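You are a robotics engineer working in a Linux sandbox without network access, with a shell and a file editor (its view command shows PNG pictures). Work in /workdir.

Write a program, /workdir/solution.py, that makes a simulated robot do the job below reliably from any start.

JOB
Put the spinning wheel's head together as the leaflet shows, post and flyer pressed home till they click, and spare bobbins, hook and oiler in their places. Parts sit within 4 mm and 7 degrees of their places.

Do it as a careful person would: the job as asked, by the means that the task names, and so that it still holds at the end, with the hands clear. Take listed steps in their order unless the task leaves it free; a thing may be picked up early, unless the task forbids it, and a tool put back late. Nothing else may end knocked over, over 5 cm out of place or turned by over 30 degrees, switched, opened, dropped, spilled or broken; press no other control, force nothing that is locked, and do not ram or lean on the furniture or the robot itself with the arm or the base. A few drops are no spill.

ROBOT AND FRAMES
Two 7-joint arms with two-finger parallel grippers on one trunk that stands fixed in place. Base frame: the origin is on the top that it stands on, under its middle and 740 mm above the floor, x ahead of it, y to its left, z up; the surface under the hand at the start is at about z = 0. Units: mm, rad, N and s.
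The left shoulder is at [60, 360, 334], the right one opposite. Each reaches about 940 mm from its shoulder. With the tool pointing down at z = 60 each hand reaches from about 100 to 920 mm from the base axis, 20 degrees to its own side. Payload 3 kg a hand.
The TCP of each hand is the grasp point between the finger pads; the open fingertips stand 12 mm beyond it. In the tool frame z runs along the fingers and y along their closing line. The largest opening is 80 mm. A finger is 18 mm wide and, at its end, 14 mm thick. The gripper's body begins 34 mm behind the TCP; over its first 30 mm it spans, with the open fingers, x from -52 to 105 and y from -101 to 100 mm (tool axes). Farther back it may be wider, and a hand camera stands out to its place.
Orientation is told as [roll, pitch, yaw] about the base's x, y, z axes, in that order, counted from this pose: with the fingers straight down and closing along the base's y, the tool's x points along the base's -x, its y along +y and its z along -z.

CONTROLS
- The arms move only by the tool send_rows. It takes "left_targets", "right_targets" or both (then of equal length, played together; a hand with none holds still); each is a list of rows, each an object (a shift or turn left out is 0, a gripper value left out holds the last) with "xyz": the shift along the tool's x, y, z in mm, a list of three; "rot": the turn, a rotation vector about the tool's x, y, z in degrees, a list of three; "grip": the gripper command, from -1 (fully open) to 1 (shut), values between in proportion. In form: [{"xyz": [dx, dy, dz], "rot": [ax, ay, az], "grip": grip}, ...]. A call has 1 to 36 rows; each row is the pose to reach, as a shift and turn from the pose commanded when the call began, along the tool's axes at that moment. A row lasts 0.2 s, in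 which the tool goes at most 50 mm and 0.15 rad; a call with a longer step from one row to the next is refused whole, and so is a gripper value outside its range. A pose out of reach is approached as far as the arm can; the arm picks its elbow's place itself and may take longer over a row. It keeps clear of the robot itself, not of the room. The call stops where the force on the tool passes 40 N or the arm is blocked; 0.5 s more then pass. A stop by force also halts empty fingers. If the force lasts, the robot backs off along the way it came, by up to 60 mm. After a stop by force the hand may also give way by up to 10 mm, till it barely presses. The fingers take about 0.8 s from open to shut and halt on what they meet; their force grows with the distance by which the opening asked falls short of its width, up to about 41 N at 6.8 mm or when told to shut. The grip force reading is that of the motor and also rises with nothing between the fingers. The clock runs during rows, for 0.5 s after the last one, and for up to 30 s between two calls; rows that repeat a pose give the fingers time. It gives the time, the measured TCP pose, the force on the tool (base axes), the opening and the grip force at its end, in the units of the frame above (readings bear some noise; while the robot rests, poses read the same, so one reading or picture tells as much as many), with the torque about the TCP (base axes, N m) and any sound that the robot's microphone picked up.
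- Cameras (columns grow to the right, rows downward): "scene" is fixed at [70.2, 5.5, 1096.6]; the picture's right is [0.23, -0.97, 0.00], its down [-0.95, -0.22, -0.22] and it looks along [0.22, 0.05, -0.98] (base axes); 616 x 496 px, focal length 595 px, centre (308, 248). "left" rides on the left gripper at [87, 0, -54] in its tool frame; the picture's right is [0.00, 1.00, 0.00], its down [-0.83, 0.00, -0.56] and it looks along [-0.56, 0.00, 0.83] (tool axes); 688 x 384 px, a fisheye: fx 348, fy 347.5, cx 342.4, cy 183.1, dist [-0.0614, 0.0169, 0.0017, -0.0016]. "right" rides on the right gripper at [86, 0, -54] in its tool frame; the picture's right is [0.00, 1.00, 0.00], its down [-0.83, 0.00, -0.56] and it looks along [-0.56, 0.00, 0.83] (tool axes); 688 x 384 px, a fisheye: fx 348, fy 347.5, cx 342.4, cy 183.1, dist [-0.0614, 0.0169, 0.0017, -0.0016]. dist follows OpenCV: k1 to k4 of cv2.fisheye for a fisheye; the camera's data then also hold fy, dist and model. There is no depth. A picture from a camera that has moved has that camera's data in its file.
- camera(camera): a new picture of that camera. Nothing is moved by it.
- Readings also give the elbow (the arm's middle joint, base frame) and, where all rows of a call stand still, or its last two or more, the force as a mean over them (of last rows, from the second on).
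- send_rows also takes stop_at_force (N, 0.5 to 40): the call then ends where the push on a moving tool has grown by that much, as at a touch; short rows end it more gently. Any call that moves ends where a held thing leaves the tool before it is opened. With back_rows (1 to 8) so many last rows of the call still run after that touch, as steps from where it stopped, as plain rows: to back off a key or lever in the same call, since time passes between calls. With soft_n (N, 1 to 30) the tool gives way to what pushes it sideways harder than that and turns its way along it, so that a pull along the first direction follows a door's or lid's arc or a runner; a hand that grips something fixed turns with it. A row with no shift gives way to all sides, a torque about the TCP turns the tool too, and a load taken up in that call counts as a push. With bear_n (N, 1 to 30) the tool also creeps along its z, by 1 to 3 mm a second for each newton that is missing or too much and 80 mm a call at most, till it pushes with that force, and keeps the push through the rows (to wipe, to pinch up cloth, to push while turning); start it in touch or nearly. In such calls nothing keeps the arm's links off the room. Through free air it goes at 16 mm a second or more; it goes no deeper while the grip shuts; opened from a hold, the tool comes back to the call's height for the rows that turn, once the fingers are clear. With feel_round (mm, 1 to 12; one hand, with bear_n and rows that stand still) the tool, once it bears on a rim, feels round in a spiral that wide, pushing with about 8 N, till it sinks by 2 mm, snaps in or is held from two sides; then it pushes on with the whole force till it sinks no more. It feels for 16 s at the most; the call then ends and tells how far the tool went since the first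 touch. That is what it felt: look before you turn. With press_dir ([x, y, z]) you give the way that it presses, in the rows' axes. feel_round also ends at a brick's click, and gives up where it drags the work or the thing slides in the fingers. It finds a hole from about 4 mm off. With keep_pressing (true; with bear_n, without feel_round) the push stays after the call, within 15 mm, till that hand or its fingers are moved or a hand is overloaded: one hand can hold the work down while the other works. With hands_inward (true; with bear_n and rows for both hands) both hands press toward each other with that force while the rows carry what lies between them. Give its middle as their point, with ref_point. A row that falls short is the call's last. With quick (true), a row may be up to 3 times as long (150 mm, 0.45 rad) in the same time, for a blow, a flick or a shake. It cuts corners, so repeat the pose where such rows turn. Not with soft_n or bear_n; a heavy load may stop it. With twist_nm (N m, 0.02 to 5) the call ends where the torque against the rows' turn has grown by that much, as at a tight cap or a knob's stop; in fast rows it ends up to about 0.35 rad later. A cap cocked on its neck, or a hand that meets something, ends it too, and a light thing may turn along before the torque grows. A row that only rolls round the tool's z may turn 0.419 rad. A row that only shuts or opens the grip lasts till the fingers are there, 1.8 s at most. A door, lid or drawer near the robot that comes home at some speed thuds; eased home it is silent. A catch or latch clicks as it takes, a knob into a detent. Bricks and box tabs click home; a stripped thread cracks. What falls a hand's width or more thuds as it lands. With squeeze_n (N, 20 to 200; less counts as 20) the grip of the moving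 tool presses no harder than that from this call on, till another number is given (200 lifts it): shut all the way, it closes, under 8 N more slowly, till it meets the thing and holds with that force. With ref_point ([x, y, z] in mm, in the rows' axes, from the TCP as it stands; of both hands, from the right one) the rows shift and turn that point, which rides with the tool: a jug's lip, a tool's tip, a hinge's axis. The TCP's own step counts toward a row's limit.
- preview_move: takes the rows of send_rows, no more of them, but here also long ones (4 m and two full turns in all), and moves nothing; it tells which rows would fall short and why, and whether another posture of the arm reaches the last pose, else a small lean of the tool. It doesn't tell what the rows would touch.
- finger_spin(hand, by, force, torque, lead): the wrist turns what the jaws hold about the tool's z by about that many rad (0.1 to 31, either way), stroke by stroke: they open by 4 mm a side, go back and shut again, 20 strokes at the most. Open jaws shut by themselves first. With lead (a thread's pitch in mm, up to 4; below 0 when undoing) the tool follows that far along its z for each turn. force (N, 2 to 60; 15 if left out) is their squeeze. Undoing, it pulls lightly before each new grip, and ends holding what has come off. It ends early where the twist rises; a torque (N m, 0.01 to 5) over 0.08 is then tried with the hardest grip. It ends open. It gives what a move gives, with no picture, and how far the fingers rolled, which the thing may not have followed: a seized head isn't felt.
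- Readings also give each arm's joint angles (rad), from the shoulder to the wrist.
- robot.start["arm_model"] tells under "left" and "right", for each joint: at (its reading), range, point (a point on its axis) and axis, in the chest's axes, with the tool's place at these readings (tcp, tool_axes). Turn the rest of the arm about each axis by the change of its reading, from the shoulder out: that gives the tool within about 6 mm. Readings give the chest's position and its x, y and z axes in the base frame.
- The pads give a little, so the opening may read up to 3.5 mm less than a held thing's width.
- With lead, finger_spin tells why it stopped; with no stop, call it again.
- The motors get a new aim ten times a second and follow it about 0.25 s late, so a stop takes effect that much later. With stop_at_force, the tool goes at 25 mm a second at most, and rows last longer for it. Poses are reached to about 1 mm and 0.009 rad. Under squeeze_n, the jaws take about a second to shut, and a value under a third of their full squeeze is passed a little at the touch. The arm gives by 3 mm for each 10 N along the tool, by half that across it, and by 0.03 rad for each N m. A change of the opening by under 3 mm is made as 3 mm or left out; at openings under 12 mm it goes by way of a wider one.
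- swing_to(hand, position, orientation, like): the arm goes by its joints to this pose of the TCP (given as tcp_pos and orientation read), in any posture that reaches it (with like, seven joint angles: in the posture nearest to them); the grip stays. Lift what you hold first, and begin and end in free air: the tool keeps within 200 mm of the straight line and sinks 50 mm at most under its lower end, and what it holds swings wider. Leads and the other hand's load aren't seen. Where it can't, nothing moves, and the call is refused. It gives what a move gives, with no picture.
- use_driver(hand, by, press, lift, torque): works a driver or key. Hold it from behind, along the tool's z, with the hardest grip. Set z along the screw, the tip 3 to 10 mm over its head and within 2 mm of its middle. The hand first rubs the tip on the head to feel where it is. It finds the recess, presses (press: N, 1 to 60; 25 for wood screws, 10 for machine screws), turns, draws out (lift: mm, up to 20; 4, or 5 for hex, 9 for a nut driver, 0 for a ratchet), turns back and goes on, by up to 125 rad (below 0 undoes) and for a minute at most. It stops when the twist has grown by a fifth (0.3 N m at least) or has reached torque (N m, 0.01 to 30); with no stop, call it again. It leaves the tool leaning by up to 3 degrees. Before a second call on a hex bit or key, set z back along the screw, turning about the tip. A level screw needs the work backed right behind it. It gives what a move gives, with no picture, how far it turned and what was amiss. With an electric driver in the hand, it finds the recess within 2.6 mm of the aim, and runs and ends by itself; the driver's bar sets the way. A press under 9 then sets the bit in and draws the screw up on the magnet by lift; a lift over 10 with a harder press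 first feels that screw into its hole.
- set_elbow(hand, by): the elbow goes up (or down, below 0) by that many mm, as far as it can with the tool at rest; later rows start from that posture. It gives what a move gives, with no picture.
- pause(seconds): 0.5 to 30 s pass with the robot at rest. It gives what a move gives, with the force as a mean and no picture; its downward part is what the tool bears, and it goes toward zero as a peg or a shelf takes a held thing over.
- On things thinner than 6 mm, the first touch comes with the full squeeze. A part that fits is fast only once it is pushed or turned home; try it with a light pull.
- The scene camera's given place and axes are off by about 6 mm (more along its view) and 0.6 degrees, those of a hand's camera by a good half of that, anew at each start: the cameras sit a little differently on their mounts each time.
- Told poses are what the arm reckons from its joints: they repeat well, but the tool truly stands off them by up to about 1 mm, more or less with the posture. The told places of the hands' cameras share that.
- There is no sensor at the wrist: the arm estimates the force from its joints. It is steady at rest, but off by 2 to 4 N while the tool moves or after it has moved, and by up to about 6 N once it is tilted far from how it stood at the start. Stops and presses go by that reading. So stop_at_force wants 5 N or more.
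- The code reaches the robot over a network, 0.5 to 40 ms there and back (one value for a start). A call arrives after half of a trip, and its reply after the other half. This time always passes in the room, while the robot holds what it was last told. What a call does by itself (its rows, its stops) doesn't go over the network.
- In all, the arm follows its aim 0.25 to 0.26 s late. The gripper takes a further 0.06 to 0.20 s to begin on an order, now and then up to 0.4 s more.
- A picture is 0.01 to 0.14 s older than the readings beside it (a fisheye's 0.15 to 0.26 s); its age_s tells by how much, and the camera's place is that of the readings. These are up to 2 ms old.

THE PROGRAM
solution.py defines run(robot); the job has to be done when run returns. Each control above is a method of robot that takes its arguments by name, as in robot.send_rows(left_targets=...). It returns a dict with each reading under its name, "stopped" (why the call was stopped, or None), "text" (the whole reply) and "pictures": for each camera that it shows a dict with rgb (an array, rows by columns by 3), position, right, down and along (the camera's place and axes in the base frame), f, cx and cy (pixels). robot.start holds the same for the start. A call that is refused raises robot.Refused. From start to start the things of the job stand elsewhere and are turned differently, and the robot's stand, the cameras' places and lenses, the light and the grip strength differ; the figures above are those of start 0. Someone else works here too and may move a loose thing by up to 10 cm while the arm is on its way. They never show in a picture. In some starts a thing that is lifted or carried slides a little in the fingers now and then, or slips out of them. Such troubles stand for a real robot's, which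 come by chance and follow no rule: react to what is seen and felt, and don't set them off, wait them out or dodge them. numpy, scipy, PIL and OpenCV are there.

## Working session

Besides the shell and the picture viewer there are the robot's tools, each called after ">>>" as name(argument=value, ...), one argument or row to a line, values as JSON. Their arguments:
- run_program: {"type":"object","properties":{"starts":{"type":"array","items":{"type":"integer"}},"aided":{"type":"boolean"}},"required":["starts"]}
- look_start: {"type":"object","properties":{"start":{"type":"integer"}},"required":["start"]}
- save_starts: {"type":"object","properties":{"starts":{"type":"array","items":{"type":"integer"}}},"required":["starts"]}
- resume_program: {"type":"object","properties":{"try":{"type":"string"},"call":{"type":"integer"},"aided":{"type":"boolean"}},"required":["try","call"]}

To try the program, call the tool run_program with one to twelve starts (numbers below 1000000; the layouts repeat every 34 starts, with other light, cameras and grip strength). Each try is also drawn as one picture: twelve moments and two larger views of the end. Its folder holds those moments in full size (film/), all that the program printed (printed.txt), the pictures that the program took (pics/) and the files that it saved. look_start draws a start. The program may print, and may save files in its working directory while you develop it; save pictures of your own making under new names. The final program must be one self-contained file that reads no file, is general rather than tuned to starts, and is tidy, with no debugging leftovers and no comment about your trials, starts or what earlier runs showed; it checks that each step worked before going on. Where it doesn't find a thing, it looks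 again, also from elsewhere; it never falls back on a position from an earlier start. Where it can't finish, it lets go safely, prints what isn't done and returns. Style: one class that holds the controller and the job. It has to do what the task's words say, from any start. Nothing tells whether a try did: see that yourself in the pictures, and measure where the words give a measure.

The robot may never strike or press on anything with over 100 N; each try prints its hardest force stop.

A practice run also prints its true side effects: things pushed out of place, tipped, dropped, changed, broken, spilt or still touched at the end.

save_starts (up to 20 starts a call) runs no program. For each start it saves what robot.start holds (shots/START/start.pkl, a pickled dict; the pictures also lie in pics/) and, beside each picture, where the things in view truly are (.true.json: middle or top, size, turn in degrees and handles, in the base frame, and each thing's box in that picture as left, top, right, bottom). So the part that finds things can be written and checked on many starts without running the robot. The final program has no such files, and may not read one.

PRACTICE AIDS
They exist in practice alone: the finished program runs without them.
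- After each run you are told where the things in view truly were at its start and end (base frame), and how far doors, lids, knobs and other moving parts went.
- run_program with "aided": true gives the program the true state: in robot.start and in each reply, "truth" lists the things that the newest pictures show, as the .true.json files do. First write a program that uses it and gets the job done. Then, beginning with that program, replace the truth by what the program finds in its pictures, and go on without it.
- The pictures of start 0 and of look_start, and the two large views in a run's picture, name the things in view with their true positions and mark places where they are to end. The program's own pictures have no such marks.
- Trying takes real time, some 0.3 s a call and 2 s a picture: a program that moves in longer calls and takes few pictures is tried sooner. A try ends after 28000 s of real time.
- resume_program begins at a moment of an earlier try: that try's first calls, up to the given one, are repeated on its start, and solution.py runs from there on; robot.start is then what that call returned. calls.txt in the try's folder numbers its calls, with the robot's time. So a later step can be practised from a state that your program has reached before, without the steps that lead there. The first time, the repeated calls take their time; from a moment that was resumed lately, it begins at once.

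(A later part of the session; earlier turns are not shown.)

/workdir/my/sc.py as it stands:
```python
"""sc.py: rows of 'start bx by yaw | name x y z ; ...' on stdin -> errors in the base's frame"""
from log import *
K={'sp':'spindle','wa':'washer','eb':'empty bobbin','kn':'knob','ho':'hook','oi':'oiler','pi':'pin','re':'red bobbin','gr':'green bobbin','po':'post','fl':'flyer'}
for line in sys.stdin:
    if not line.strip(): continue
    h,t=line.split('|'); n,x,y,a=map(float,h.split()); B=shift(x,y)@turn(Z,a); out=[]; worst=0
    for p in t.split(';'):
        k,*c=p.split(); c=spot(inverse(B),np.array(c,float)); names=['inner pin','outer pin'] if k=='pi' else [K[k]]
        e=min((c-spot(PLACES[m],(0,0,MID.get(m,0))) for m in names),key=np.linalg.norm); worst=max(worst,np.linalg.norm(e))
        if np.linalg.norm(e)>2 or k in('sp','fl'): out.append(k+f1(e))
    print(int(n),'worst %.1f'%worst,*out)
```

>>> run_program(
  starts=[419,420,421,422,423,424,425,426,427,428,429],
)

```text
start 419: the program ran to its end; ended at 915 s after 464 calls; force stops 0; side effects: none; picture: runs/041_start419/film.png
truly, at the start (base frame, mm): spinning head base middle [302.0, 131.0, 15.0], turned 22.0 degrees; whorl spindle middle [261.0, 438.0, 47.0], turned -12.0 degrees; leather washer middle [215.0, -51.0, 25.0], turned 159.0 degrees; empty bobbin middle [182.0, -143.0, 46.0], turned 159.0 degrees; tension knob middle [183.0, 415.0, 20.0], turned 174.0 degrees; blue threading hook middle [331.0, 514.0, 61.0], turned -90.0 degrees; yellow oiler middle [484.0, 323.0, 40.0], turned 38.0 degrees; steel bobbin pin middle [406.0, 364.0, 65.0], turned -90.0 degrees; red wool bobbin middle [225.0, -221.0, 63.0], turned -111.0 degrees; steel bobbin pin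 middle [406.0, 439.0, 65.0], turned -90.0 degrees; green wool bobbin middle [295.0, -248.0, 63.0], turned -111.0 degrees; bearing post middle [466.0, 560.0, 18.0], turned -99.0 degrees; wooden flyer middle [286.0, -130.0, 38.0], turned 66.0 degrees; spinning head leaflet middle [607.0, 71.0, 133.0], turned -88.0 degrees; spindle parts board middle [328.0, 439.0, 25.0], turned -90.0 degrees
truly, at the end (base frame, mm): spinning head base middle [346.0, 174.0, 15.0], turned 45.0 degrees; whorl spindle middle [361.0, 132.0, 124.0], turned 136.0 degrees; empty bobbin middle [378.0, 150.0, 123.0], turned 136.0 degrees; tension knob middle [331.0, 103.0, 160.0], turned 73.0 degrees; blue threading hook middle [272.0, 164.0, 61.0], turned 45.0 degrees; yellow oiler middle [233.0, 125.0, 46.0], turned 49.0 degrees; steel bobbin pin middle [389.0, 280.0, 65.0], turned -45.0 degrees; red wool bobbin middle [331.0, 223.0, 73.0], turned -128.0 degrees; steel bobbin pin middle [332.0, 223.0, 65.0], turned 135.0 degrees; green wool bobbin middle [389.0, 280.0, 73.0], turned -118.0 degrees; bearing post middle [332.0, 103.0, 82.0], turned 45.0 degrees; wooden flyer middle [396.0, 167.0, 123.0], turned -172.0 degrees; blue chime base middle [314.0, -750.0, 19.0], turned -90.0 degrees; steel bell bracket middle [259.0, -950.0, 39.0], turned -90.0 degrees; red chime candle middle [359.0, -590.0, 51.0], turned -90.0 degrees; brass candle cup middle [279.0, -590.0, 28.0], turned -90.0 degrees
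The head is put together.

start 420: the program ran to its end; ended at 753 s after 385 calls; force stops 0; side effects: none; picture: runs/041_start420/film.png
truly, at the start (base frame, mm): spinning head base middle [276.0, 253.0, 15.0], turned -80.0 degrees; whorl spindle middle [264.0, 544.0, 47.0], turned -12.0 degrees; leather washer middle [188.0, 37.0, 25.0], turned -175.0 degrees; empty bobbin middle [199.0, -60.0, 46.0], turned -175.0 degrees; tension knob middle [204.0, 506.0, 20.0], turned -176.0 degrees; blue threading hook middle [334.0, 620.0, 61.0], turned -90.0 degrees; steel bobbin pin middle [409.0, 470.0, 65.0], turned -90.0 degrees; red wool bobbin middle [272.0, -111.0, 63.0], turned -85.0 degrees; steel bobbin pin middle [409.0, 545.0, 65.0], turned -90.0 degrees; green wool bobbin middle [347.0, -104.0, 63.0], turned -85.0 degrees; bearing post middle [195.0, 709.0, 18.0], turned 14.0 degrees; wooden flyer middle [287.0, -2.0, 38.0], turned 92.0 degrees; spinning head leaflet middle [589.0, 224.0, 133.0], turned -85.0 degrees; spindle parts board middle [331.0, 545.0, 25.0], turned -90.0 degrees; bobbin board middle [263.0, -41.0, 18.0], turned -85.0 degrees
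truly, at the end (base frame, mm): spinning head base middle [277.0, 247.0, 15.0], turned -79.0 degrees; whorl spindle middle [234.0, 257.0, 124.0], turned -169.0 degrees; leather washer middle [231.0, 278.0, 124.0], turned -172.0 degrees; empty bobbin middle [239.0, 234.0, 123.0], turned 116.0 degrees; tension knob middle [227.0, 299.0, 160.0], turned 100.0 degrees; blue threading hook middle [310.0, 314.0, 61.0], turned -68.0 degrees; yellow oiler middle [300.0, 368.0, 46.0], turned 27.0 degrees; steel bobbin pin middle [340.0, 151.0, 65.0], turned -169.0 degrees; red wool bobbin middle [326.0, 230.0, 73.0], turned -139.0 degrees; steel bobbin pin middle [326.0, 230.0, 65.0], turned -109.0 degrees; green wool bobbin middle [340.0, 151.0, 73.0], turned -154.0 degrees; bearing post middle [226.0, 298.0, 82.0], turned -79.0 degrees; wooden flyer middle [244.0, 208.0, 123.0], turned 101.0 degrees; brass vane wheel middle [374.0, -970.0, 65.0], turned -90.0 degrees; steel bell bracket middle [259.0, -850.0, 39.0], turned -90.0 degrees; chime parts board middle [336.0, -915.0, 46.0], turned -90.0 degrees
The head is put together.

start 421: the program ran to its end; ended at 884 s after 418 calls; force stops 0; side effects: none; picture: runs/041_start421/film.png
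truly, at the start (base frame, mm): spinning head base middle [256.0, -108.0, 15.0], turned -83.0 degrees; whorl spindle middle [188.0, 222.0, 47.0], turned 2.0 degrees; leather washer middle [259.0, -339.0, 25.0], turned -180.0 degrees; empty bobbin middle [261.0, -437.0, 46.0], turned -180.0 degrees; tension knob middle [418.0, 104.0, 20.0], turned -63.0 degrees; blue threading hook middle [237.0, 313.0, 61.0], turned -76.0 degrees; yellow oiler middle [516.0, 210.0, 40.0], turned 17.0 degrees; steel bobbin pin middle [347.0, 186.0, 65.0], turned -76.0 degrees; red wool bobbin middle [329.0, -494.0, 63.0], turned -90.0 degrees; steel bobbin pin middle [328.0, 258.0, 65.0], turned -76.0 degrees; green wool bobbin middle [404.0, -494.0, 63.0], turned -90.0 degrees; bearing post middle [394.0, -18.0, 18.0], turned -91.0 degrees; wooden flyer middle [354.0, -387.0, 38.0], turned 87.0 degrees; spinning head leaflet middle [557.0, -112.0, 133.0], turned -91.0 degrees; bobbin board middle [326.0, -424.0, 18.0], turned -90.0 degrees; red chime candle middle [309.0, -660.0, 51.0], turned -90.0 degrees
truly, at the end (base frame, mm): spinning head base middle [258.0, -123.0, 15.0], turned -81.0 degrees; whorl spindle middle [216.0, -112.0, 124.0], turned -177.0 degrees; empty bobbin middle [219.0, -135.0, 123.0], turned -172.0 degrees; tension knob middle [210.0, -70.0, 160.0], turned -105.0 degrees; blue threading hook middle [294.0, -57.0, 61.0], turned -21.0 degrees; yellow oiler middle [286.0, -3.0, 46.0], turned -78.0 degrees; steel bobbin pin middle [319.0, -221.0, 65.0], turned 9.0 degrees; red wool bobbin middle [307.0, -141.0, 73.0], turned -39.0 degrees; steel bobbin pin middle [307.0, -141.0, 65.0], turned -66.0 degrees; green wool bobbin middle [319.0, -221.0,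 73.0], turned -111.0 degrees; bearing post middle [210.0, -70.0, 82.0], turned 99.0 degrees; wooden flyer middle [223.0, -161.0, 123.0], turned 146.0 degrees; red chime candle middle [309.0, -780.0, 51.0], turned -90.0 degrees; red chime candle middle [309.0, -840.0, 51.0], turned -90.0 degrees; red chime candle middle [309.0, -720.0, 51.0], turned -90.0 degrees; red chime candle middle [309.0, -660.0, 51.0], turned -90.0 degrees
Setback with the flyer: the flyer slipped out of the fingers.
Setback with the flyer: the flyer had moved.
The head is put together.

start 422: the program ran to its end; ended at 808 s after 388 calls; force stops 0; side effects: none; picture: runs/041_start422/film.png
truly, at the start (base frame, mm): spinning head base middle [265.0, -90.0, 15.0], turned -22.0 degrees; whorl spindle middle [264.0, 244.0, 47.0], turned -12.0 degrees; leather washer middle [297.0, -282.0, 25.0], turned 168.0 degrees; empty bobbin middle [279.0, -378.0, 46.0], turned 168.0 degrees; tension knob middle [303.0, 447.0, 20.0], turned 124.0 degrees; blue threading hook middle [334.0, 320.0, 61.0], turned -90.0 degrees; yellow oiler middle [507.0, 372.0, 40.0], turned -102.0 degrees; steel bobbin pin middle [409.0, 170.0, 65.0], turned -90.0 degrees; red wool bobbin middle [334.0, -448.0, 63.0], turned -102.0 degrees; steel bobbin pin middle [409.0, 245.0, 65.0], turned -90.0 degrees; green wool bobbin middle [407.0, -463.0, 63.0], turned -102.0 degrees; bearing post middle [155.0, 129.0, 18.0], turned 160.0 degrees; wooden flyer middle [380.0, -348.0, 38.0], turned 76.0 degrees; spinning head leaflet middle [599.0, -175.0, 133.0], turned -88.0 degrees; bobbin board middle [345.0, -379.0, 18.0], turned -102.0 degrees; spindle parts board middle [331.0, 245.0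, 25.0], turned -90.0 degrees
truly, at the end (base frame, mm): spinning head base middle [312.0, -89.0, 15.0], turned 1.0 degrees; whorl spindle middle [292.0, -130.0, 124.0], turned -90.0 degrees; leather washer middle [273.0, -130.0, 124.0], turned -92.0 degrees; empty bobbin middle [318.0, -130.0, 123.0], turned -98.0 degrees; tension knob middle [252.0, -130.0, 160.0], turned -83.0 degrees; yellow oiler middle [196.0, -45.0, 46.0], turned -87.0 degrees; steel bobbin pin middle [416.0, -44.0, 65.0], turned -119.0 degrees; red wool bobbin middle [337.0, -44.0, 73.0], turned -30.0 degrees; steel bobbin pin middle [336.0, -44.0, 65.0], turned -14.0 degrees; green wool bobbin middle [416.0, -44.0, 73.0], turned -77.0 degrees; bearing post middle [252.0, -130.0, 82.0], turned 1.0 degrees; wooden flyer middle [342.0, -129.0, 123.0], turned 174.0 degrees; red chime candle middle [359.0, -790.0, 51.0], turned -90.0 degrees; red chime candle middle [359.0, -730.0, 51.0], turned -90.0 degrees; brass candle cup middle [279.0, -790.0, 28.0], turned -90.0 degrees; brass candle cup middle [279.0, -730.0, 28.0], turned -90.0 degrees
The head is put together.

start 423: the program ran to its end; ended at 961 s after 446 calls; force stops 0; side effects: none; picture: runs/041_start423/film.png
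truly, at the start (base frame, mm): spinning head base middle [296.0, 109.0, 15.0], turned -178.0 degrees; whorl spindle middle [248.0, 465.0, 47.0], turned -2.0 degrees; leather washer middle [141.0, -95.0, 25.0], turned -157.0 degrees; empty bobbin middle [181.0, -184.0, 46.0], turned -157.0 degrees; tension knob middle [388.0, 307.0, 20.0], turned -32.0 degrees; blue threading hook middle [303.0, 552.0, 61.0], turned -80.0 degrees; yellow oiler middle [509.0, 406.0, 40.0], turned 106.0 degrees; steel bobbin pin middle [404.0, 418.0, 65.0], turned -80.0 degrees; red wool bobbin middle [266.0, -210.0, 63.0], turned -67.0 degrees; steel bobbin pin middle [391.0, 492.0, 65.0], turned -80.0 degrees; green wool bobbin middle [335.0, -180.0, 63.0], turned -67.0 degrees; bearing post middle [196.0, 261.0, 18.0], turned 55.0 degrees; wooden flyer middle [246.0, -101.0, 38.0], turned 110.0 degrees; spinning head leaflet middle [573.0, 124.0, 133.0], turned -88.0 degrees; spindle parts board middle [314.0, 478.0, 25.0], turned -80.0 degrees; bobbin board middle [236.0, -146.0, 18.0], turned -67.0 degrees
truly, at the end (base frame, mm): spinning head base middle [249.0, 109.0, 15.0], turned -167.0 degrees; whorl spindle middle [258.0, 153.0, 124.0], turned -72.0 degrees; leather washer middle [278.0, 157.0, 124.0], turned 102.0 degrees; empty bobbin middle [234.0, 147.0, 123.0], turned 102.0 degrees; tension knob middle [298.0, 162.0, 160.0], turned -24.0 degrees; blue threading hook middle [318.0, 79.0, 61.0], turned -137.0 degrees; yellow oiler middle [371.0, 91.0, 46.0], turned 29.0 degrees; steel bobbin pin middle [157.0, 41.0, 65.0], turned -77.0 degrees; red wool bobbin middle [235.0, 59.0, 73.0], turned -152.0 degrees; steel bobbin pin middle [235.0, 59.0, 65.0], turned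 -137.0 degrees; green wool bobbin middle [157.0, 41.0, 73.0], turned -122.0 degrees; bearing post middle [298.0, 162.0, 82.0], turned 13.0 degrees; wooden flyer middle [209.0, 142.0, 123.0], turned 42.0 degrees; blue chime base middle [314.0, -750.0, 19.0], turned -90.0 degrees; steel bell bracket middle [259.0, -950.0, 39.0], turned -90.0 degrees; red chime candle middle [359.0, -590.0, 51.0], turned -90.0 degrees
Setback with the spindle: the spindle has shifted in the fingers.
Setback with the spindle: the spindle has shifted in the fingers.
The head is put together.

start 424: the program ran to its end; ended at 994 s after 458 calls; force stops 0; side effects: none; picture: runs/041_start424/film.png
truly, at the start (base frame, mm): spinning head base middle [243.0, -45.0, 15.0], turned 124.0 degrees; whorl spindle middle [252.0, 250.0, 47.0], turned -13.0 degrees; leather washer middle [238.0, -333.0, 25.0], turned -153.0 degrees; empty bobbin middle [284.0, -419.0, 46.0], turned -153.0 degrees; tension knob middle [419.0, -117.0, 20.0], turned 173.0 degrees; blue threading hook middle [324.0, 325.0, 61.0], turned -91.0 degrees; yellow oiler middle [360.0, 393.0, 40.0], turned -175.0 degrees; steel bobbin pin middle [395.0, 173.0, 65.0], turned -91.0 degrees; red wool bobbin middle [371.0, -439.0, 63.0], turned -63.0 degrees; steel bobbin pin middle [397.0, 248.0, 65.0], turned -91.0 degrees; green wool bobbin middle [437.0, -405.0, 63.0], turned -63.0 degrees; bearing post middle [507.0, 407.0, 18.0], turned -58.0 degrees; wooden flyer middle [344.0, -333.0, 38.0], turned 117.0 degrees; spinning head leaflet middle [610.0, -62.0, 133.0], turned -86.0 degrees; spindle parts board middle [320.0, 250.0, 25.0], turned -91.0 degrees; bobbin board middle [337.0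, -378.0, 18.0], turned -63.0 degrees
truly, at the end (base frame, mm): spinning head base middle [237.0, -34.0, 15.0], turned 126.0 degrees; whorl spindle middle [281.0, -26.0, 124.0], turned -143.0 degrees; leather washer middle [293.0, -43.0, 124.0], turned 35.0 degrees; empty bobbin middle [267.0, -6.0, 123.0], turned -145.0 degrees; tension knob middle [305.0, -60.0, 160.0], turned -173.0 degrees; blue threading hook middle [236.0, -109.0, 61.0], turned 176.0 degrees; yellow oiler middle [268.0, -154.0, 46.0], turned 115.0 degrees; steel bobbin pin middle [140.0, 25.0, 65.0], turned -25.0 degrees; red wool bobbin middle [185.0, -40.0, 73.0], turned 7.0 degrees; steel bobbin pin middle [186.0, -40.0, 65.0], turned 155.0 degrees; green wool bobbin middle [140.0, 24.0, 73.0], turned -82.0 degrees; bearing post middle [305.0, -60.0, 82.0], turned -54.0 degrees; wooden flyer middle [252.0, 15.0, 123.0], turned -96.0 degrees; red chime candle middle [359.0, -790.0, 51.0], turned -90.0 degrees; red chime candle middle [359.0, -730.0, 51.0], turned -90.0 degrees; brass candle cup middle [279.0, -790.0, 28.0], turned -90.0 degrees
Setback with the flyer: the flyer slipped out of the fingers.
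The head is put together.

start 425: the program ran to its end; ended at 1148 s after 553 calls; force stops 0; side effects: none; picture: runs/041_start425/film.png
truly, at the start (base frame, mm): spinning head base middle [307.0, -151.0, 15.0], turned -85.0 degrees; whorl spindle middle [153.0, 147.0, 47.0], turned -13.0 degrees; leather washer middle [216.0, -350.0, 25.0], turned 171.0 degrees; empty bobbin middle [203.0, -446.0, 46.0], turned 171.0 degrees; tension knob middle [429.0, 0.0, 20.0], turned 155.0 degrees; blue threading hook middle [223.0, 223.0, 61.0], turned -90.0 degrees; yellow oiler middle [474.0, 210.0, 40.0], turned 130.0 degrees; steel bobbin pin middle [297.0, 72.0, 65.0], turned -90.0 degrees; red wool bobbin middle [261.0, -514.0, 63.0], turned -99.0 degrees; steel bobbin pin middle [298.0, 147.0, 65.0], turned -90.0 degrees; green wool bobbin middle [335.0, -525.0, 63.0], turned -99.0 degrees; bearing post middle [123.0, -139.0, 18.0], turned 76.0 degrees; wooden flyer middle [302.0, -412.0, 38.0], turned 78.0 degrees; spinning head leaflet middle [605.0, -252.0, 133.0], turned -95.0 degrees; red chime candle middle [359.0, -710.0, 51.0], turned -90.0 degrees; bobbin board middle [269.0, -444.0, 18.0], turned -99.0 degrees
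truly, at the end (base frame, mm): spinning head base middle [348.0, -157.0, 15.0], turned -63.0 degrees; whorl spindle middle [305.0, -159.0, 124.0], turned -158.0 degrees; leather washer middle [295.0, -140.0, 124.0], turned 30.0 degrees; empty bobbin middle [316.0, -180.0, 123.0], turned -154.0 degrees; tension knob middle [285.0, -122.0, 160.0], turned 156.0 degrees; blue threading hook middle [361.0, -83.0, 61.0], turned -48.0 degrees; yellow oiler middle [336.0, -34.0, 46.0], turned -98.0 degrees; steel bobbin pin middle [436.0, -230.0, 65.0], turned -63.0 degrees; red wool bobbin middle [400.0, -160.0, 73.0], turned 42.0 degrees; steel bobbin pin middle [400.0, -159.0, 65.0], turned -78.0 degrees; green wool bobbin middle [437.0, -230.0, 73.0], turned -78.0 degrees; bearing post middle [285.0, -122.0, 82.0], turned -63.0 degrees; wooden flyer middle [327.0, -204.0, 123.0], turned 123.0 degrees; red chime candle middle [359.0, -770.0, 51.0], turned -90.0 degrees; red chime candle middle [359.0, -830.0, 51.0], turned -90.0 degrees; red chime candle middle [359.0, -710.0, 51.0], turned -90.0 degrees
Setback with the spindle: the spindle did not stay in its place.
Setback with the washer: the fingers met something beside the washer.
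Setback with the washer: the fingers met something beside the washer.
Setback with the washer: there is no clear way there.
The head is put together.

start 426: the program ran to its end; ended at 910 s after 489 calls; force stops 0; side effects: none; picture: runs/041_start426/film.png
truly, at the start (base frame, mm): spinning head base middle [296.0, 240.0, 15.0], turned -77.0 degrees; whorl spindle middle [247.0, 535.0, 47.0], turned -14.0 degrees; leather washer middle [198.0, 11.0, 25.0], turned 168.0 degrees; empty bobbin middle [179.0, -85.0, 46.0], turned 168.0 degrees; blue threading hook middle [320.0, 609.0, 61.0], turned -92.0 degrees; yellow oiler middle [434.0, 709.0, 40.0], turned 23.0 degrees; steel bobbin pin middle [390.0, 457.0, 65.0], turned -92.0 degrees; red wool bobbin middle [234.0, -155.0, 63.0], turned -102.0 degrees; steel bobbin pin middle [392.0, 532.0, 65.0], turned -92.0 degrees; green wool bobbin middle [307.0, -171.0, 63.0], turned -102.0 degrees; bearing post middle [528.0, 563.0, 18.0], turned 97.0 degrees; wooden flyer middle [281.0, -56.0, 38.0], turned 76.0 degrees; spinning head leaflet middle [587.0, 204.0, 133.0], turned -91.0 degrees; spindle parts board middle [315.0, 534.0, 25.0], turned -92.0 degrees; bobbin board middle [246.0, -86.0, 18.0], turned -102.0 degrees; red chime candle middle [359.0, -310.0, 51.0], turned -90.0 degrees
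truly, at the end (base frame, mm): spinning head base middle [300.0, 228.0, 15.0], turned -76.0 degrees; whorl spindle middle [256.0, 236.0, 124.0], turned -167.0 degrees; leather washer middle [251.0, 256.0, 124.0], turned -169.0 degrees; empty bobbin middle [262.0, 213.0, 123.0], turned -179.0 degrees; tension knob middle [247.0, 277.0, 160.0], turned -46.0 degrees; blue threading hook middle [329.0, 296.0, 61.0], turned -75.0 degrees; yellow oiler middle [316.0, 350.0, 46.0], turned 49.0 degrees; steel bobbin pin middle [369.0, 137.0, 65.0], turned -168.0 degrees; red wool bobbin middle [350.0, 213.0, 73.0], turned -107.0 degrees; steel bobbin pin middle [350.0, 214.0, 65.0], turned -91.0 degrees; green wool bobbin middle [369.0, 137.0, 73.0], turned -136.0 degrees; bearing post middle [247.0, 277.0, 82.0], turned -76.0 degrees; wooden flyer middle [268.0, 188.0, 123.0], turned 142.0 degrees; brass vane wheel middle [374.0, -970.0, 65.0], turned -90.0 degrees; steel bell bracket middle [259.0, -850.0, 39.0], turned -90.0 degrees; chime parts board middle [336.0, -915.0, 46.0], turned -90.0 degrees
Setback with the post: the post did not find its way in.
The head is put together.

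start 427: the program ran to its end; ended at 900 s after 441 calls; force stops 0; side effects: none; picture: runs/041_start427/film.png
truly, at the start (base frame, mm): spinning head base middle [305.0, 236.0, 15.0], turned -88.0 degrees; whorl spindle middle [292.0, 545.0, 47.0], turned -9.0 degrees; leather washer middle [180.0, 31.0, 25.0], turned 172.0 degrees; empty bobbin middle [168.0, -66.0, 46.0], turned 172.0 degrees; tension knob middle [459.0, 407.0, 20.0], turned 88.0 degrees; blue threading hook middle [358.0, 625.0, 61.0], turned -87.0 degrees; yellow oiler middle [425.0, 328.0, 40.0], turned -77.0 degrees; steel bobbin pin middle [441.0, 480.0, 65.0], turned -87.0 degrees; red wool bobbin middle [228.0, -132.0, 63.0], turned -98.0 degrees; steel bobbin pin middle [437.0, 555.0, 65.0], turned -87.0 degrees; green wool bobbin middle [302.0, -142.0, 63.0], turned -98.0 degrees; bearing post middle [128.0, 596.0, 18.0], turned 88.0 degrees; wooden flyer middle [267.0, -30.0, 38.0], turned 79.0 degrees; spinning head leaflet middle [556.0, 112.0, 133.0], turned -89.0 degrees; spindle parts board middle [360.0, 550.0, 25.0], turned -87.0 degrees; bobbin board middle [235.0, -63.0, 18.0], turned -98.0 degrees
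truly, at the end (base frame, mm): spinning head base middle [304.0, 230.0, 15.0], turned -88.0 degrees; whorl spindle middle [264.0, 247.0, 124.0], turned -179.0 degrees; leather washer middle [263.0, 268.0, 124.0], turned -177.0 degrees; empty bobbin middle [265.0, 223.0, 123.0], turned 172.0 degrees; tension knob middle [262.0, 288.0, 160.0], turned 32.0 degrees; blue threading hook middle [347.0, 292.0, 61.0], turned -43.0 degrees; yellow oiler middle [345.0, 347.0, 46.0], turned 91.0 degrees; steel bobbin pin middle [353.0, 127.0, 65.0], turned -142.0 degrees; red wool bobbin middle [349.0, 207.0, 73.0], turned -72.0 degrees; steel bobbin pin middle [350.0, 207.0, 65.0], turned -117.0 degrees; green wool bobbin middle [354.0, 128.0, 73.0], turned -147.0 degrees; bearing post middle [262.0, 289.0, 82.0], turned -87.0 degrees; wooden flyer middle [266.0, 197.0, 123.0], turned 106.0 degrees; brass vane wheel middle [374.0, -970.0, 65.0], turned -90.0 degrees; steel bell bracket middle [259.0, -850.0, 39.0], turned -90.0 degrees; chime parts board middle [336.0, -915.0, 46.0], turned -90.0 degrees
Setback with the washer: the washer had moved.
The head is put together.

start 428: the program ran to its end; ended at 806 s after 409 calls; force stops 0; side effects: none; picture: runs/041_start428/film.png
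truly, at the start (base frame, mm): spinning head base middle [302.0, 247.0, 15.0], turned -88.0 degrees; whorl spindle middle [193.0, 619.0, 47.0], turned -39.0 degrees; leather washer middle [287.0, 13.0, 25.0], turned -179.0 degrees; empty bobbin middle [290.0, -84.0, 46.0], turned -179.0 degrees; tension knob middle [587.0, 517.0, 20.0], turned 76.0 degrees; blue threading hook middle [290.0, 654.0, 61.0], turned -117.0 degrees; yellow oiler middle [431.0, 493.0, 40.0], turned 24.0 degrees; steel bobbin pin middle [288.0, 487.0, 65.0], turned -117.0 degrees; red wool bobbin middle [359.0, -140.0, 63.0], turned -89.0 degrees; steel bobbin pin middle [323.0, 553.0, 65.0], turned -117.0 degrees; green wool bobbin middle [434.0, -139.0, 63.0], turned -89.0 degrees; bearing post middle [459.0, 330.0, 18.0], turned 73.0 degrees; wooden flyer middle [382.0, -33.0, 38.0], turned 88.0 degrees; spinning head leaflet middle [630.0, 225.0, 133.0], turned -88.0 degrees; spindle parts board middle [254.0, 589.0, 25.0], turned -117.0 degrees; bobbin board middle [355.0, -70.0, 18.0], turned -89.0 degrees
truly, at the end (base frame, mm): spinning head base middle [300.0, 239.0, 15.0], turned -87.0 degrees; whorl spindle middle [260.0, 256.0, 124.0], turned -178.0 degrees; leather washer middle [259.0, 276.0, 124.0], turned 5.0 degrees; empty bobbin middle [261.0, 231.0, 123.0], turned 108.0 degrees; tension knob middle [257.0, 297.0, 160.0], turned -23.0 degrees; blue threading hook middle [343.0, 301.0, 61.0], turned -104.0 degrees; yellow oiler middle [340.0, 355.0, 46.0], turned -4.0 degrees; steel bobbin pin middle [350.0, 137.0, 65.0], turned -144.0 degrees; red wool bobbin middle [346.0, 217.0, 73.0], turned -53.0 degrees; steel bobbin pin middle [346.0, 216.0, 65.0], turned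 -162.0 degrees; green wool bobbin middle [350.0, 137.0, 73.0], turned -57.0 degrees; bearing post middle [258.0, 297.0, 82.0], turned -87.0 degrees; wooden flyer middle [262.0, 206.0, 123.0], turned 50.0 degrees; brass vane wheel middle [374.0, -970.0, 65.0], turned -90.0 degrees; steel bell bracket middle [259.0, -850.0, 39.0], turned -90.0 degrees; chime parts board middle [336.0, -915.0, 46.0], turned -90.0 degrees
Setback with the red bobbin: the red bobbin slipped out of the fingers.
The head is put together.

start 429: the program ran to its end; ended at 968 s after 456 calls; force stops 1, the hardest at 150 N; side effects: none; picture: runs/041_start429/film.png
truly, at the start (base frame, mm): spinning head base middle [229.0, 105.0, 15.0], turned 1.0 degrees; whorl spindle middle [248.0, 328.0, 47.0], turned -11.0 degrees; leather washer middle [244.0, -175.0, 25.0], turned 172.0 degrees; empty bobbin middle [232.0, -272.0, 46.0], turned 172.0 degrees; tension knob middle [451.0, 82.0, 20.0], turned 87.0 degrees; blue threading hook middle [316.0, 406.0, 61.0], turned -88.0 degrees; yellow oiler middle [278.0, 505.0, 40.0], turned 35.0 degrees; steel bobbin pin middle [395.0, 258.0, 65.0], turned -88.0 degrees; red wool bobbin middle [292.0, -338.0, 63.0], turned -98.0 degrees; steel bobbin pin middle [393.0, 333.0, 65.0], turned -88.0 degrees; green wool bobbin middle [366.0, -348.0, 63.0], turned -98.0 degrees; bearing post middle [212.0, 489.0, 18.0], turned -8.0 degrees; wooden flyer middle [331.0, -235.0, 38.0], turned 79.0 degrees; spinning head leaflet middle [598.0, 12.0, 133.0], turned -85.0 degrees; spindle parts board middle [315.0, 331.0, 25.0], turned -88.0 degrees
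truly, at the end (base frame, mm): spinning head base middle [274.0, 104.0, 15.0], turned 2.0 degrees; whorl spindle middle [257.0, 64.0, 124.0], turned 97.0 degrees; empty bobbin middle [281.0, 64.0, 123.0], turned 94.0 degrees; tension knob middle [215.0, 62.0, 160.0], turned 179.0 degrees; blue threading hook middle [212.0, 147.0, 61.0], turned 136.0 degrees; yellow oiler middle [157.0, 145.0, 46.0], turned 80.0 degrees; steel bobbin pin middle [377.0, 153.0, 65.0], turned -104.0 degrees; red wool bobbin middle [298.0, 151.0, 73.0], turned -44.0 degrees; steel bobbin pin middle [297.0, 150.0, 65.0], turned -53.0 degrees; green wool bobbin middle [377.0, 153.0, 73.0], turned 62.0 degrees; bearing post middle [215.0, 62.0, 82.0], turned 2.0 degrees; wooden flyer middle [307.0, 65.0, 123.0], turned -154.0 degrees; red chime candle middle [359.0, -690.0, 51.0], turned -90.0 degrees; brass candle cup middle [279.0, -690.0, 28.0], turned -90.0 degrees; blue chime base middle [314.0, -850.0, 19.0], turned -90.0 degrees; red chime candle middle [359.0, -630.0, 51.0], turned -90.0 degrees
Setback with the green bobbin: the left arm was stopped on its way.
The head is put together.
```

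```bash
cd /workdir/my; python3 sc.py <<'E'
419 346 174 45|sp 361 132 124;eb 378 150 123;kn 331 103 160;ho 272 164 61;oi 233 125 46;pi 389 280 65;re 331 223 73;pi 332 223 65;gr 389 280 73;po 332 103 82;fl 396 167 123
420 277 247 -79|sp 234 257 124;wa 231 278 124;eb 239 234 123;kn 227 299 160;ho 310 314 61;oi 300 368 46;pi 340 151 65;re 326 230 73;pi 326 230 65;gr 340 151 73;po 226 298 82;fl 244 208 123
421 258 -123 -81|sp 216 -112 124;eb 219 -135 123;kn 210 -70 160;ho 294 -57 61;oi 286 -3 46;pi 319 -221 65;re 307 -141 73;pi 307 -141 65;gr 319 -221 73;po 210 -70 82;fl 223 -161 123
422 312 -89 1|sp 292 -130 124;wa 273 -130 124;eb 318 -130 123;kn 252 -130 160;oi 196 -45 46;pi 416 -44 65;re 337 -44 73;pi 336 -44 65;gr 416 -44 73;po 252 -130 82;fl 342 -129 123
423 249 109 -167|sp 258 153 124;wa 278 157 124;eb 234 147 123;kn 298 162 160;ho 318 79 61;oi 371 91 46;pi 157 41 65;re 235 59 73;pi 235 59 65;gr 157 41 73;po 298 162 82;fl 209 142 123
424 237 -34 126|sp 281 -26 124;wa 293 -43 124;eb 267 -6 123;kn 305 -60 160;ho 236 -109 61;oi 268 -154 46;pi 140 25 65;re 185 -40 73;pi 186 -40 65;gr 140 24 73;po 305 -60 82;fl 252 15 123
425 348 -157 -63|sp 305 -159 124;wa 295 -140 124;eb 316 -180 123;kn 285 -122 160;ho 361 -83 61;oi 336 -34 46;pi 436 -230 65;re 400 -160 73;pi 400 -159 65;gr 437 -230 73;po 285 -122 82;fl 327 -204 123
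426 300 228 -76|sp 256 236 124;wa 251 256 124;eb 262 213 123;kn 247 277 160;ho 329 296 61;oi 316 350 46;pi 369 137 65;re 350 213 73;pi 350 214 65;gr 369 137 73;po 247 277 82;fl 268 188 123
427 304 230 -88|sp 264 247 124;wa 263 268 124;eb 265 223 123;kn 262 288 160;ho 347 292 61;oi 345 347 46;pi 353 127 65;re 349 207 73;pi 350 207 65;gr 354 128 73;po 262 289 82;fl 266 197 123
428 300 239 -87|sp 260 256 124;wa 259 276 124;eb 261 231 123;kn 257 297 160;ho 343 301 61;oi 340 355 46;pi 350 137 65;re 346 217 73;pi 346 216 65;gr 350 137 73;po 258 297 82;fl 262 206 123
429 274 104 2|sp 257 64 124;eb 281 64 123;kn 215 62 160;ho 212 147 61;oi 157 145 46;pi 377 153 65;re 298 151 73;pi 297 150 65;gr 377 153 73;po 215 62 82;fl 307 65 123
E
cat ../runs/041_start429/printed.txt; grep -n -i "stop\|force" ../runs/041_start429/calls.txt | head; ls ../runs/041_start429/pics | tail -60 | tr '\n' ' '; tail -110 ../runs/041_start429/calls.txt | tr '\n' ';'; ls ../runs/041_start429/film
```

```text
419 worst 3.4 sp(-2.1 -0.3 -2.0) eb(0.2 0.4 -3.0) fl(-1.6 -0.3 -3.0)
420 worst 3.0 sp(-1.0 -0.3 -2.0) wa(0.3 0.8 -2.0) eb(0.0 0.2 -3.0) gr(1.3 -1.5 0.5) fl(-0.0 0.2 -3.0)
421 worst 3.0 sp(-0.4 0.2 -2.0) eb(0.3 -0.4 -3.0) fl(0.1 -0.5 -3.0)
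422 worst 4.3 sp(-3.7 -0.6 -2.0) wa(-0.2 -0.3 -2.0) eb(-0.2 -1.1 -3.0) fl(-2.7 -0.5 -3.0)
423 worst 3.2 sp(-1.7 -0.8 -2.0) wa(0.4 -0.2 -2.0) eb(0.6 -0.4 -3.0) fl(-0.4 -1.2 -3.0)
424 worst 3.4 sp(-2.4 -0.3 -2.0) wa(-0.7 -0.0 -2.0) eb(-0.5 -0.7 -3.0) fl(-1.2 -0.9 -3.0)
425 worst 3.2 sp(-0.7 0.8 -2.0) wa(0.3 0.5 -2.0) eb(0.5 1.0 -3.0) fl(0.3 -0.0 -3.0)
426 worst 3.2 sp(-1.4 -0.8 -2.0) wa(0.5 -0.8 -2.0) eb(-0.1 -0.5 -3.0) fl(-0.9 -0.7 -3.0)
427 worst 3.1 sp(-1.4 0.6 -2.0) wa(0.1 0.4 -2.0) eb(0.1 0.8 -3.0) fl(-0.3 0.9 -3.0)
428 worst 3.2 sp(-2.1 0.9 -2.0) wa(0.4 1.0 -2.0) eb(0.4 0.6 -3.0) fl(-1.0 0.3 -3.0)
429 worst 3.0 sp(-1.4 0.6 -2.0) eb(0.1 -0.2 -3.0) fl(-0.4 -0.1 -3.0)
Setback with the green bobbin: the left arm was stopped on its way.
The head is put together.
278_right.json 278_right.png 283_left.json 283_left.png 297_left.json 297_left.png 311_left.json 311_left.png 312_right.json 312_right.png 315_left.json 315_left.png 316_right.json 316_right.png 336_left.json 336_left.png 345_right.json 345_right.png 352_right.json 352_right.png 359_right.json 359_right.png 363_right.json 363_right.png 372_right.json 372_right.png 379_right.json 379_right.png 382_right.json 382_right.png 388_right.json 388_right.png 394_right.json 394_right.png 398_right.json 398_right.png 407_right.json 407_right.png 414_right.json 414_right.png 428_left.json 428_left.png 437_left.json 437_left.png 438_right.json 438_right.png 444_left.json 444_left.png 452_left.json 452_left.png 463_left.json 463_left.png 469_left.json 469_left.png 481_right.json 481_right.png 488_right.json 488_right.png 494_right.json 494_right.png 343 762.6 s send_rows;344 763.9 s send_rows;345 765.2 s send_rows;346 766.4 s send_rows;347 768.0 s swing_to;348 768.0 s camera;349 770.7 s send_rows;350 772.6 s send_rows;351 774.4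 s send_rows;352 775.9 s send_rows;353 777.0 s send_rows;354 777.0 s camera;355 781.4 s send_rows;356 782.6 s swing_to;357 784.5 s swing_to;358 784.6 s camera;359 787.3 s send_rows;360 788.6 s send_rows;361 789.9 s send_rows;362 791.1 s send_rows;363 792.6 s swing_to;364 795.9 s swing_to;365 797.1 s swing_to;366 797.1 s camera;367 799.7 s send_rows;368 801.6 s send_rows;369 807.0 s send_rows;370 807.9 s send_rows;371 809.0 s send_rows;372 810.1 s send_rows;373 810.2 s camera;374 814.2 s send_rows;375 815.4 s swing_to;376 817.8 s swing_to;377 820.1 s swing_to;378 821.5 s swing_to;379 824.0 s swing_to;380 825.5 s swing_to;381 826.6 s swing_to;382 827.7 s swing_to;383 833.6 s swing_to;384 836.1 s swing_to;385 838.6 s swing_to;386 838.6 s camera;387 841.4 s send_rows;388 842.8 s send_rows;389 844.6 s send_rows;390 845.8 s send_rows;391 847.8 s swing_to;392 851.4 s swing_to;393 854.7 s swing_to;394 856.8 s swing_to;395 856.8 s camera;396 856.9 s camera;397 861.3 s send_rows;398 863.2 s send_rows;399 868.7 s send_rows;400 869.8 s send_rows;401 870.9 s send_rows;402 871.0 s camera;403 876.9 s send_rows;404 879.2 s swing_to;405 881.5 s swing_to;406 884.1 s swing_to;407 886.5 s swing_to;408 888.4 s swing_to;409 888.4 s camera;410 890.8 s send_rows;411 892.1 s send_rows;412 893.9 s send_rows;413 895.0 s send_rows;414 898.5 s swing_to;415 901.6 s swing_to;416 904.5 s swing_to;417 906.1 s swing_to;418 907.6 s swing_to;419 907.6 s camera;420 910.5 s send_rows;421 912.6 s send_rows;422 914.0 s send_rows;423 915.1 s send_rows;424 916.3 s send_rows;425 916.4 s camera;426 921.0 s send_rows;427 922.5 s swing_to;428 924.3 s swing_to;429 926.4 s swing_to;430 928.6 s swing_to;431 930.9 s swing_to;432 932.3 s swing_to;433 934.9 s swing_to;434 937.5 s swing_to;435 939.4 s swing_to;436 939.4 s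 camera;437 942.0 s send_rows;438 943.3 s send_rows;439 944.4 s send_rows;440 945.5 s send_rows;441 946.7 s swing_to;442 950.9 s swing_to;443 951.0 s camera;444 954.2 s send_rows;445 956.3 s send_rows;446 958.0 s send_rows;447 959.5 s send_rows;448 960.7 s send_rows;449 960.7 s camera;450 962.7 s swing_to;451 965.5 s swing_to;452 967.6 s swing_to;00_0s.png
01_30s.png
02_80s.png
03_121s.png
04_188s.png
05_247s.png
06_294s.png
07_405s.png
08_501s.png
09_639s.png
10_789s.png
11_968s.png
```

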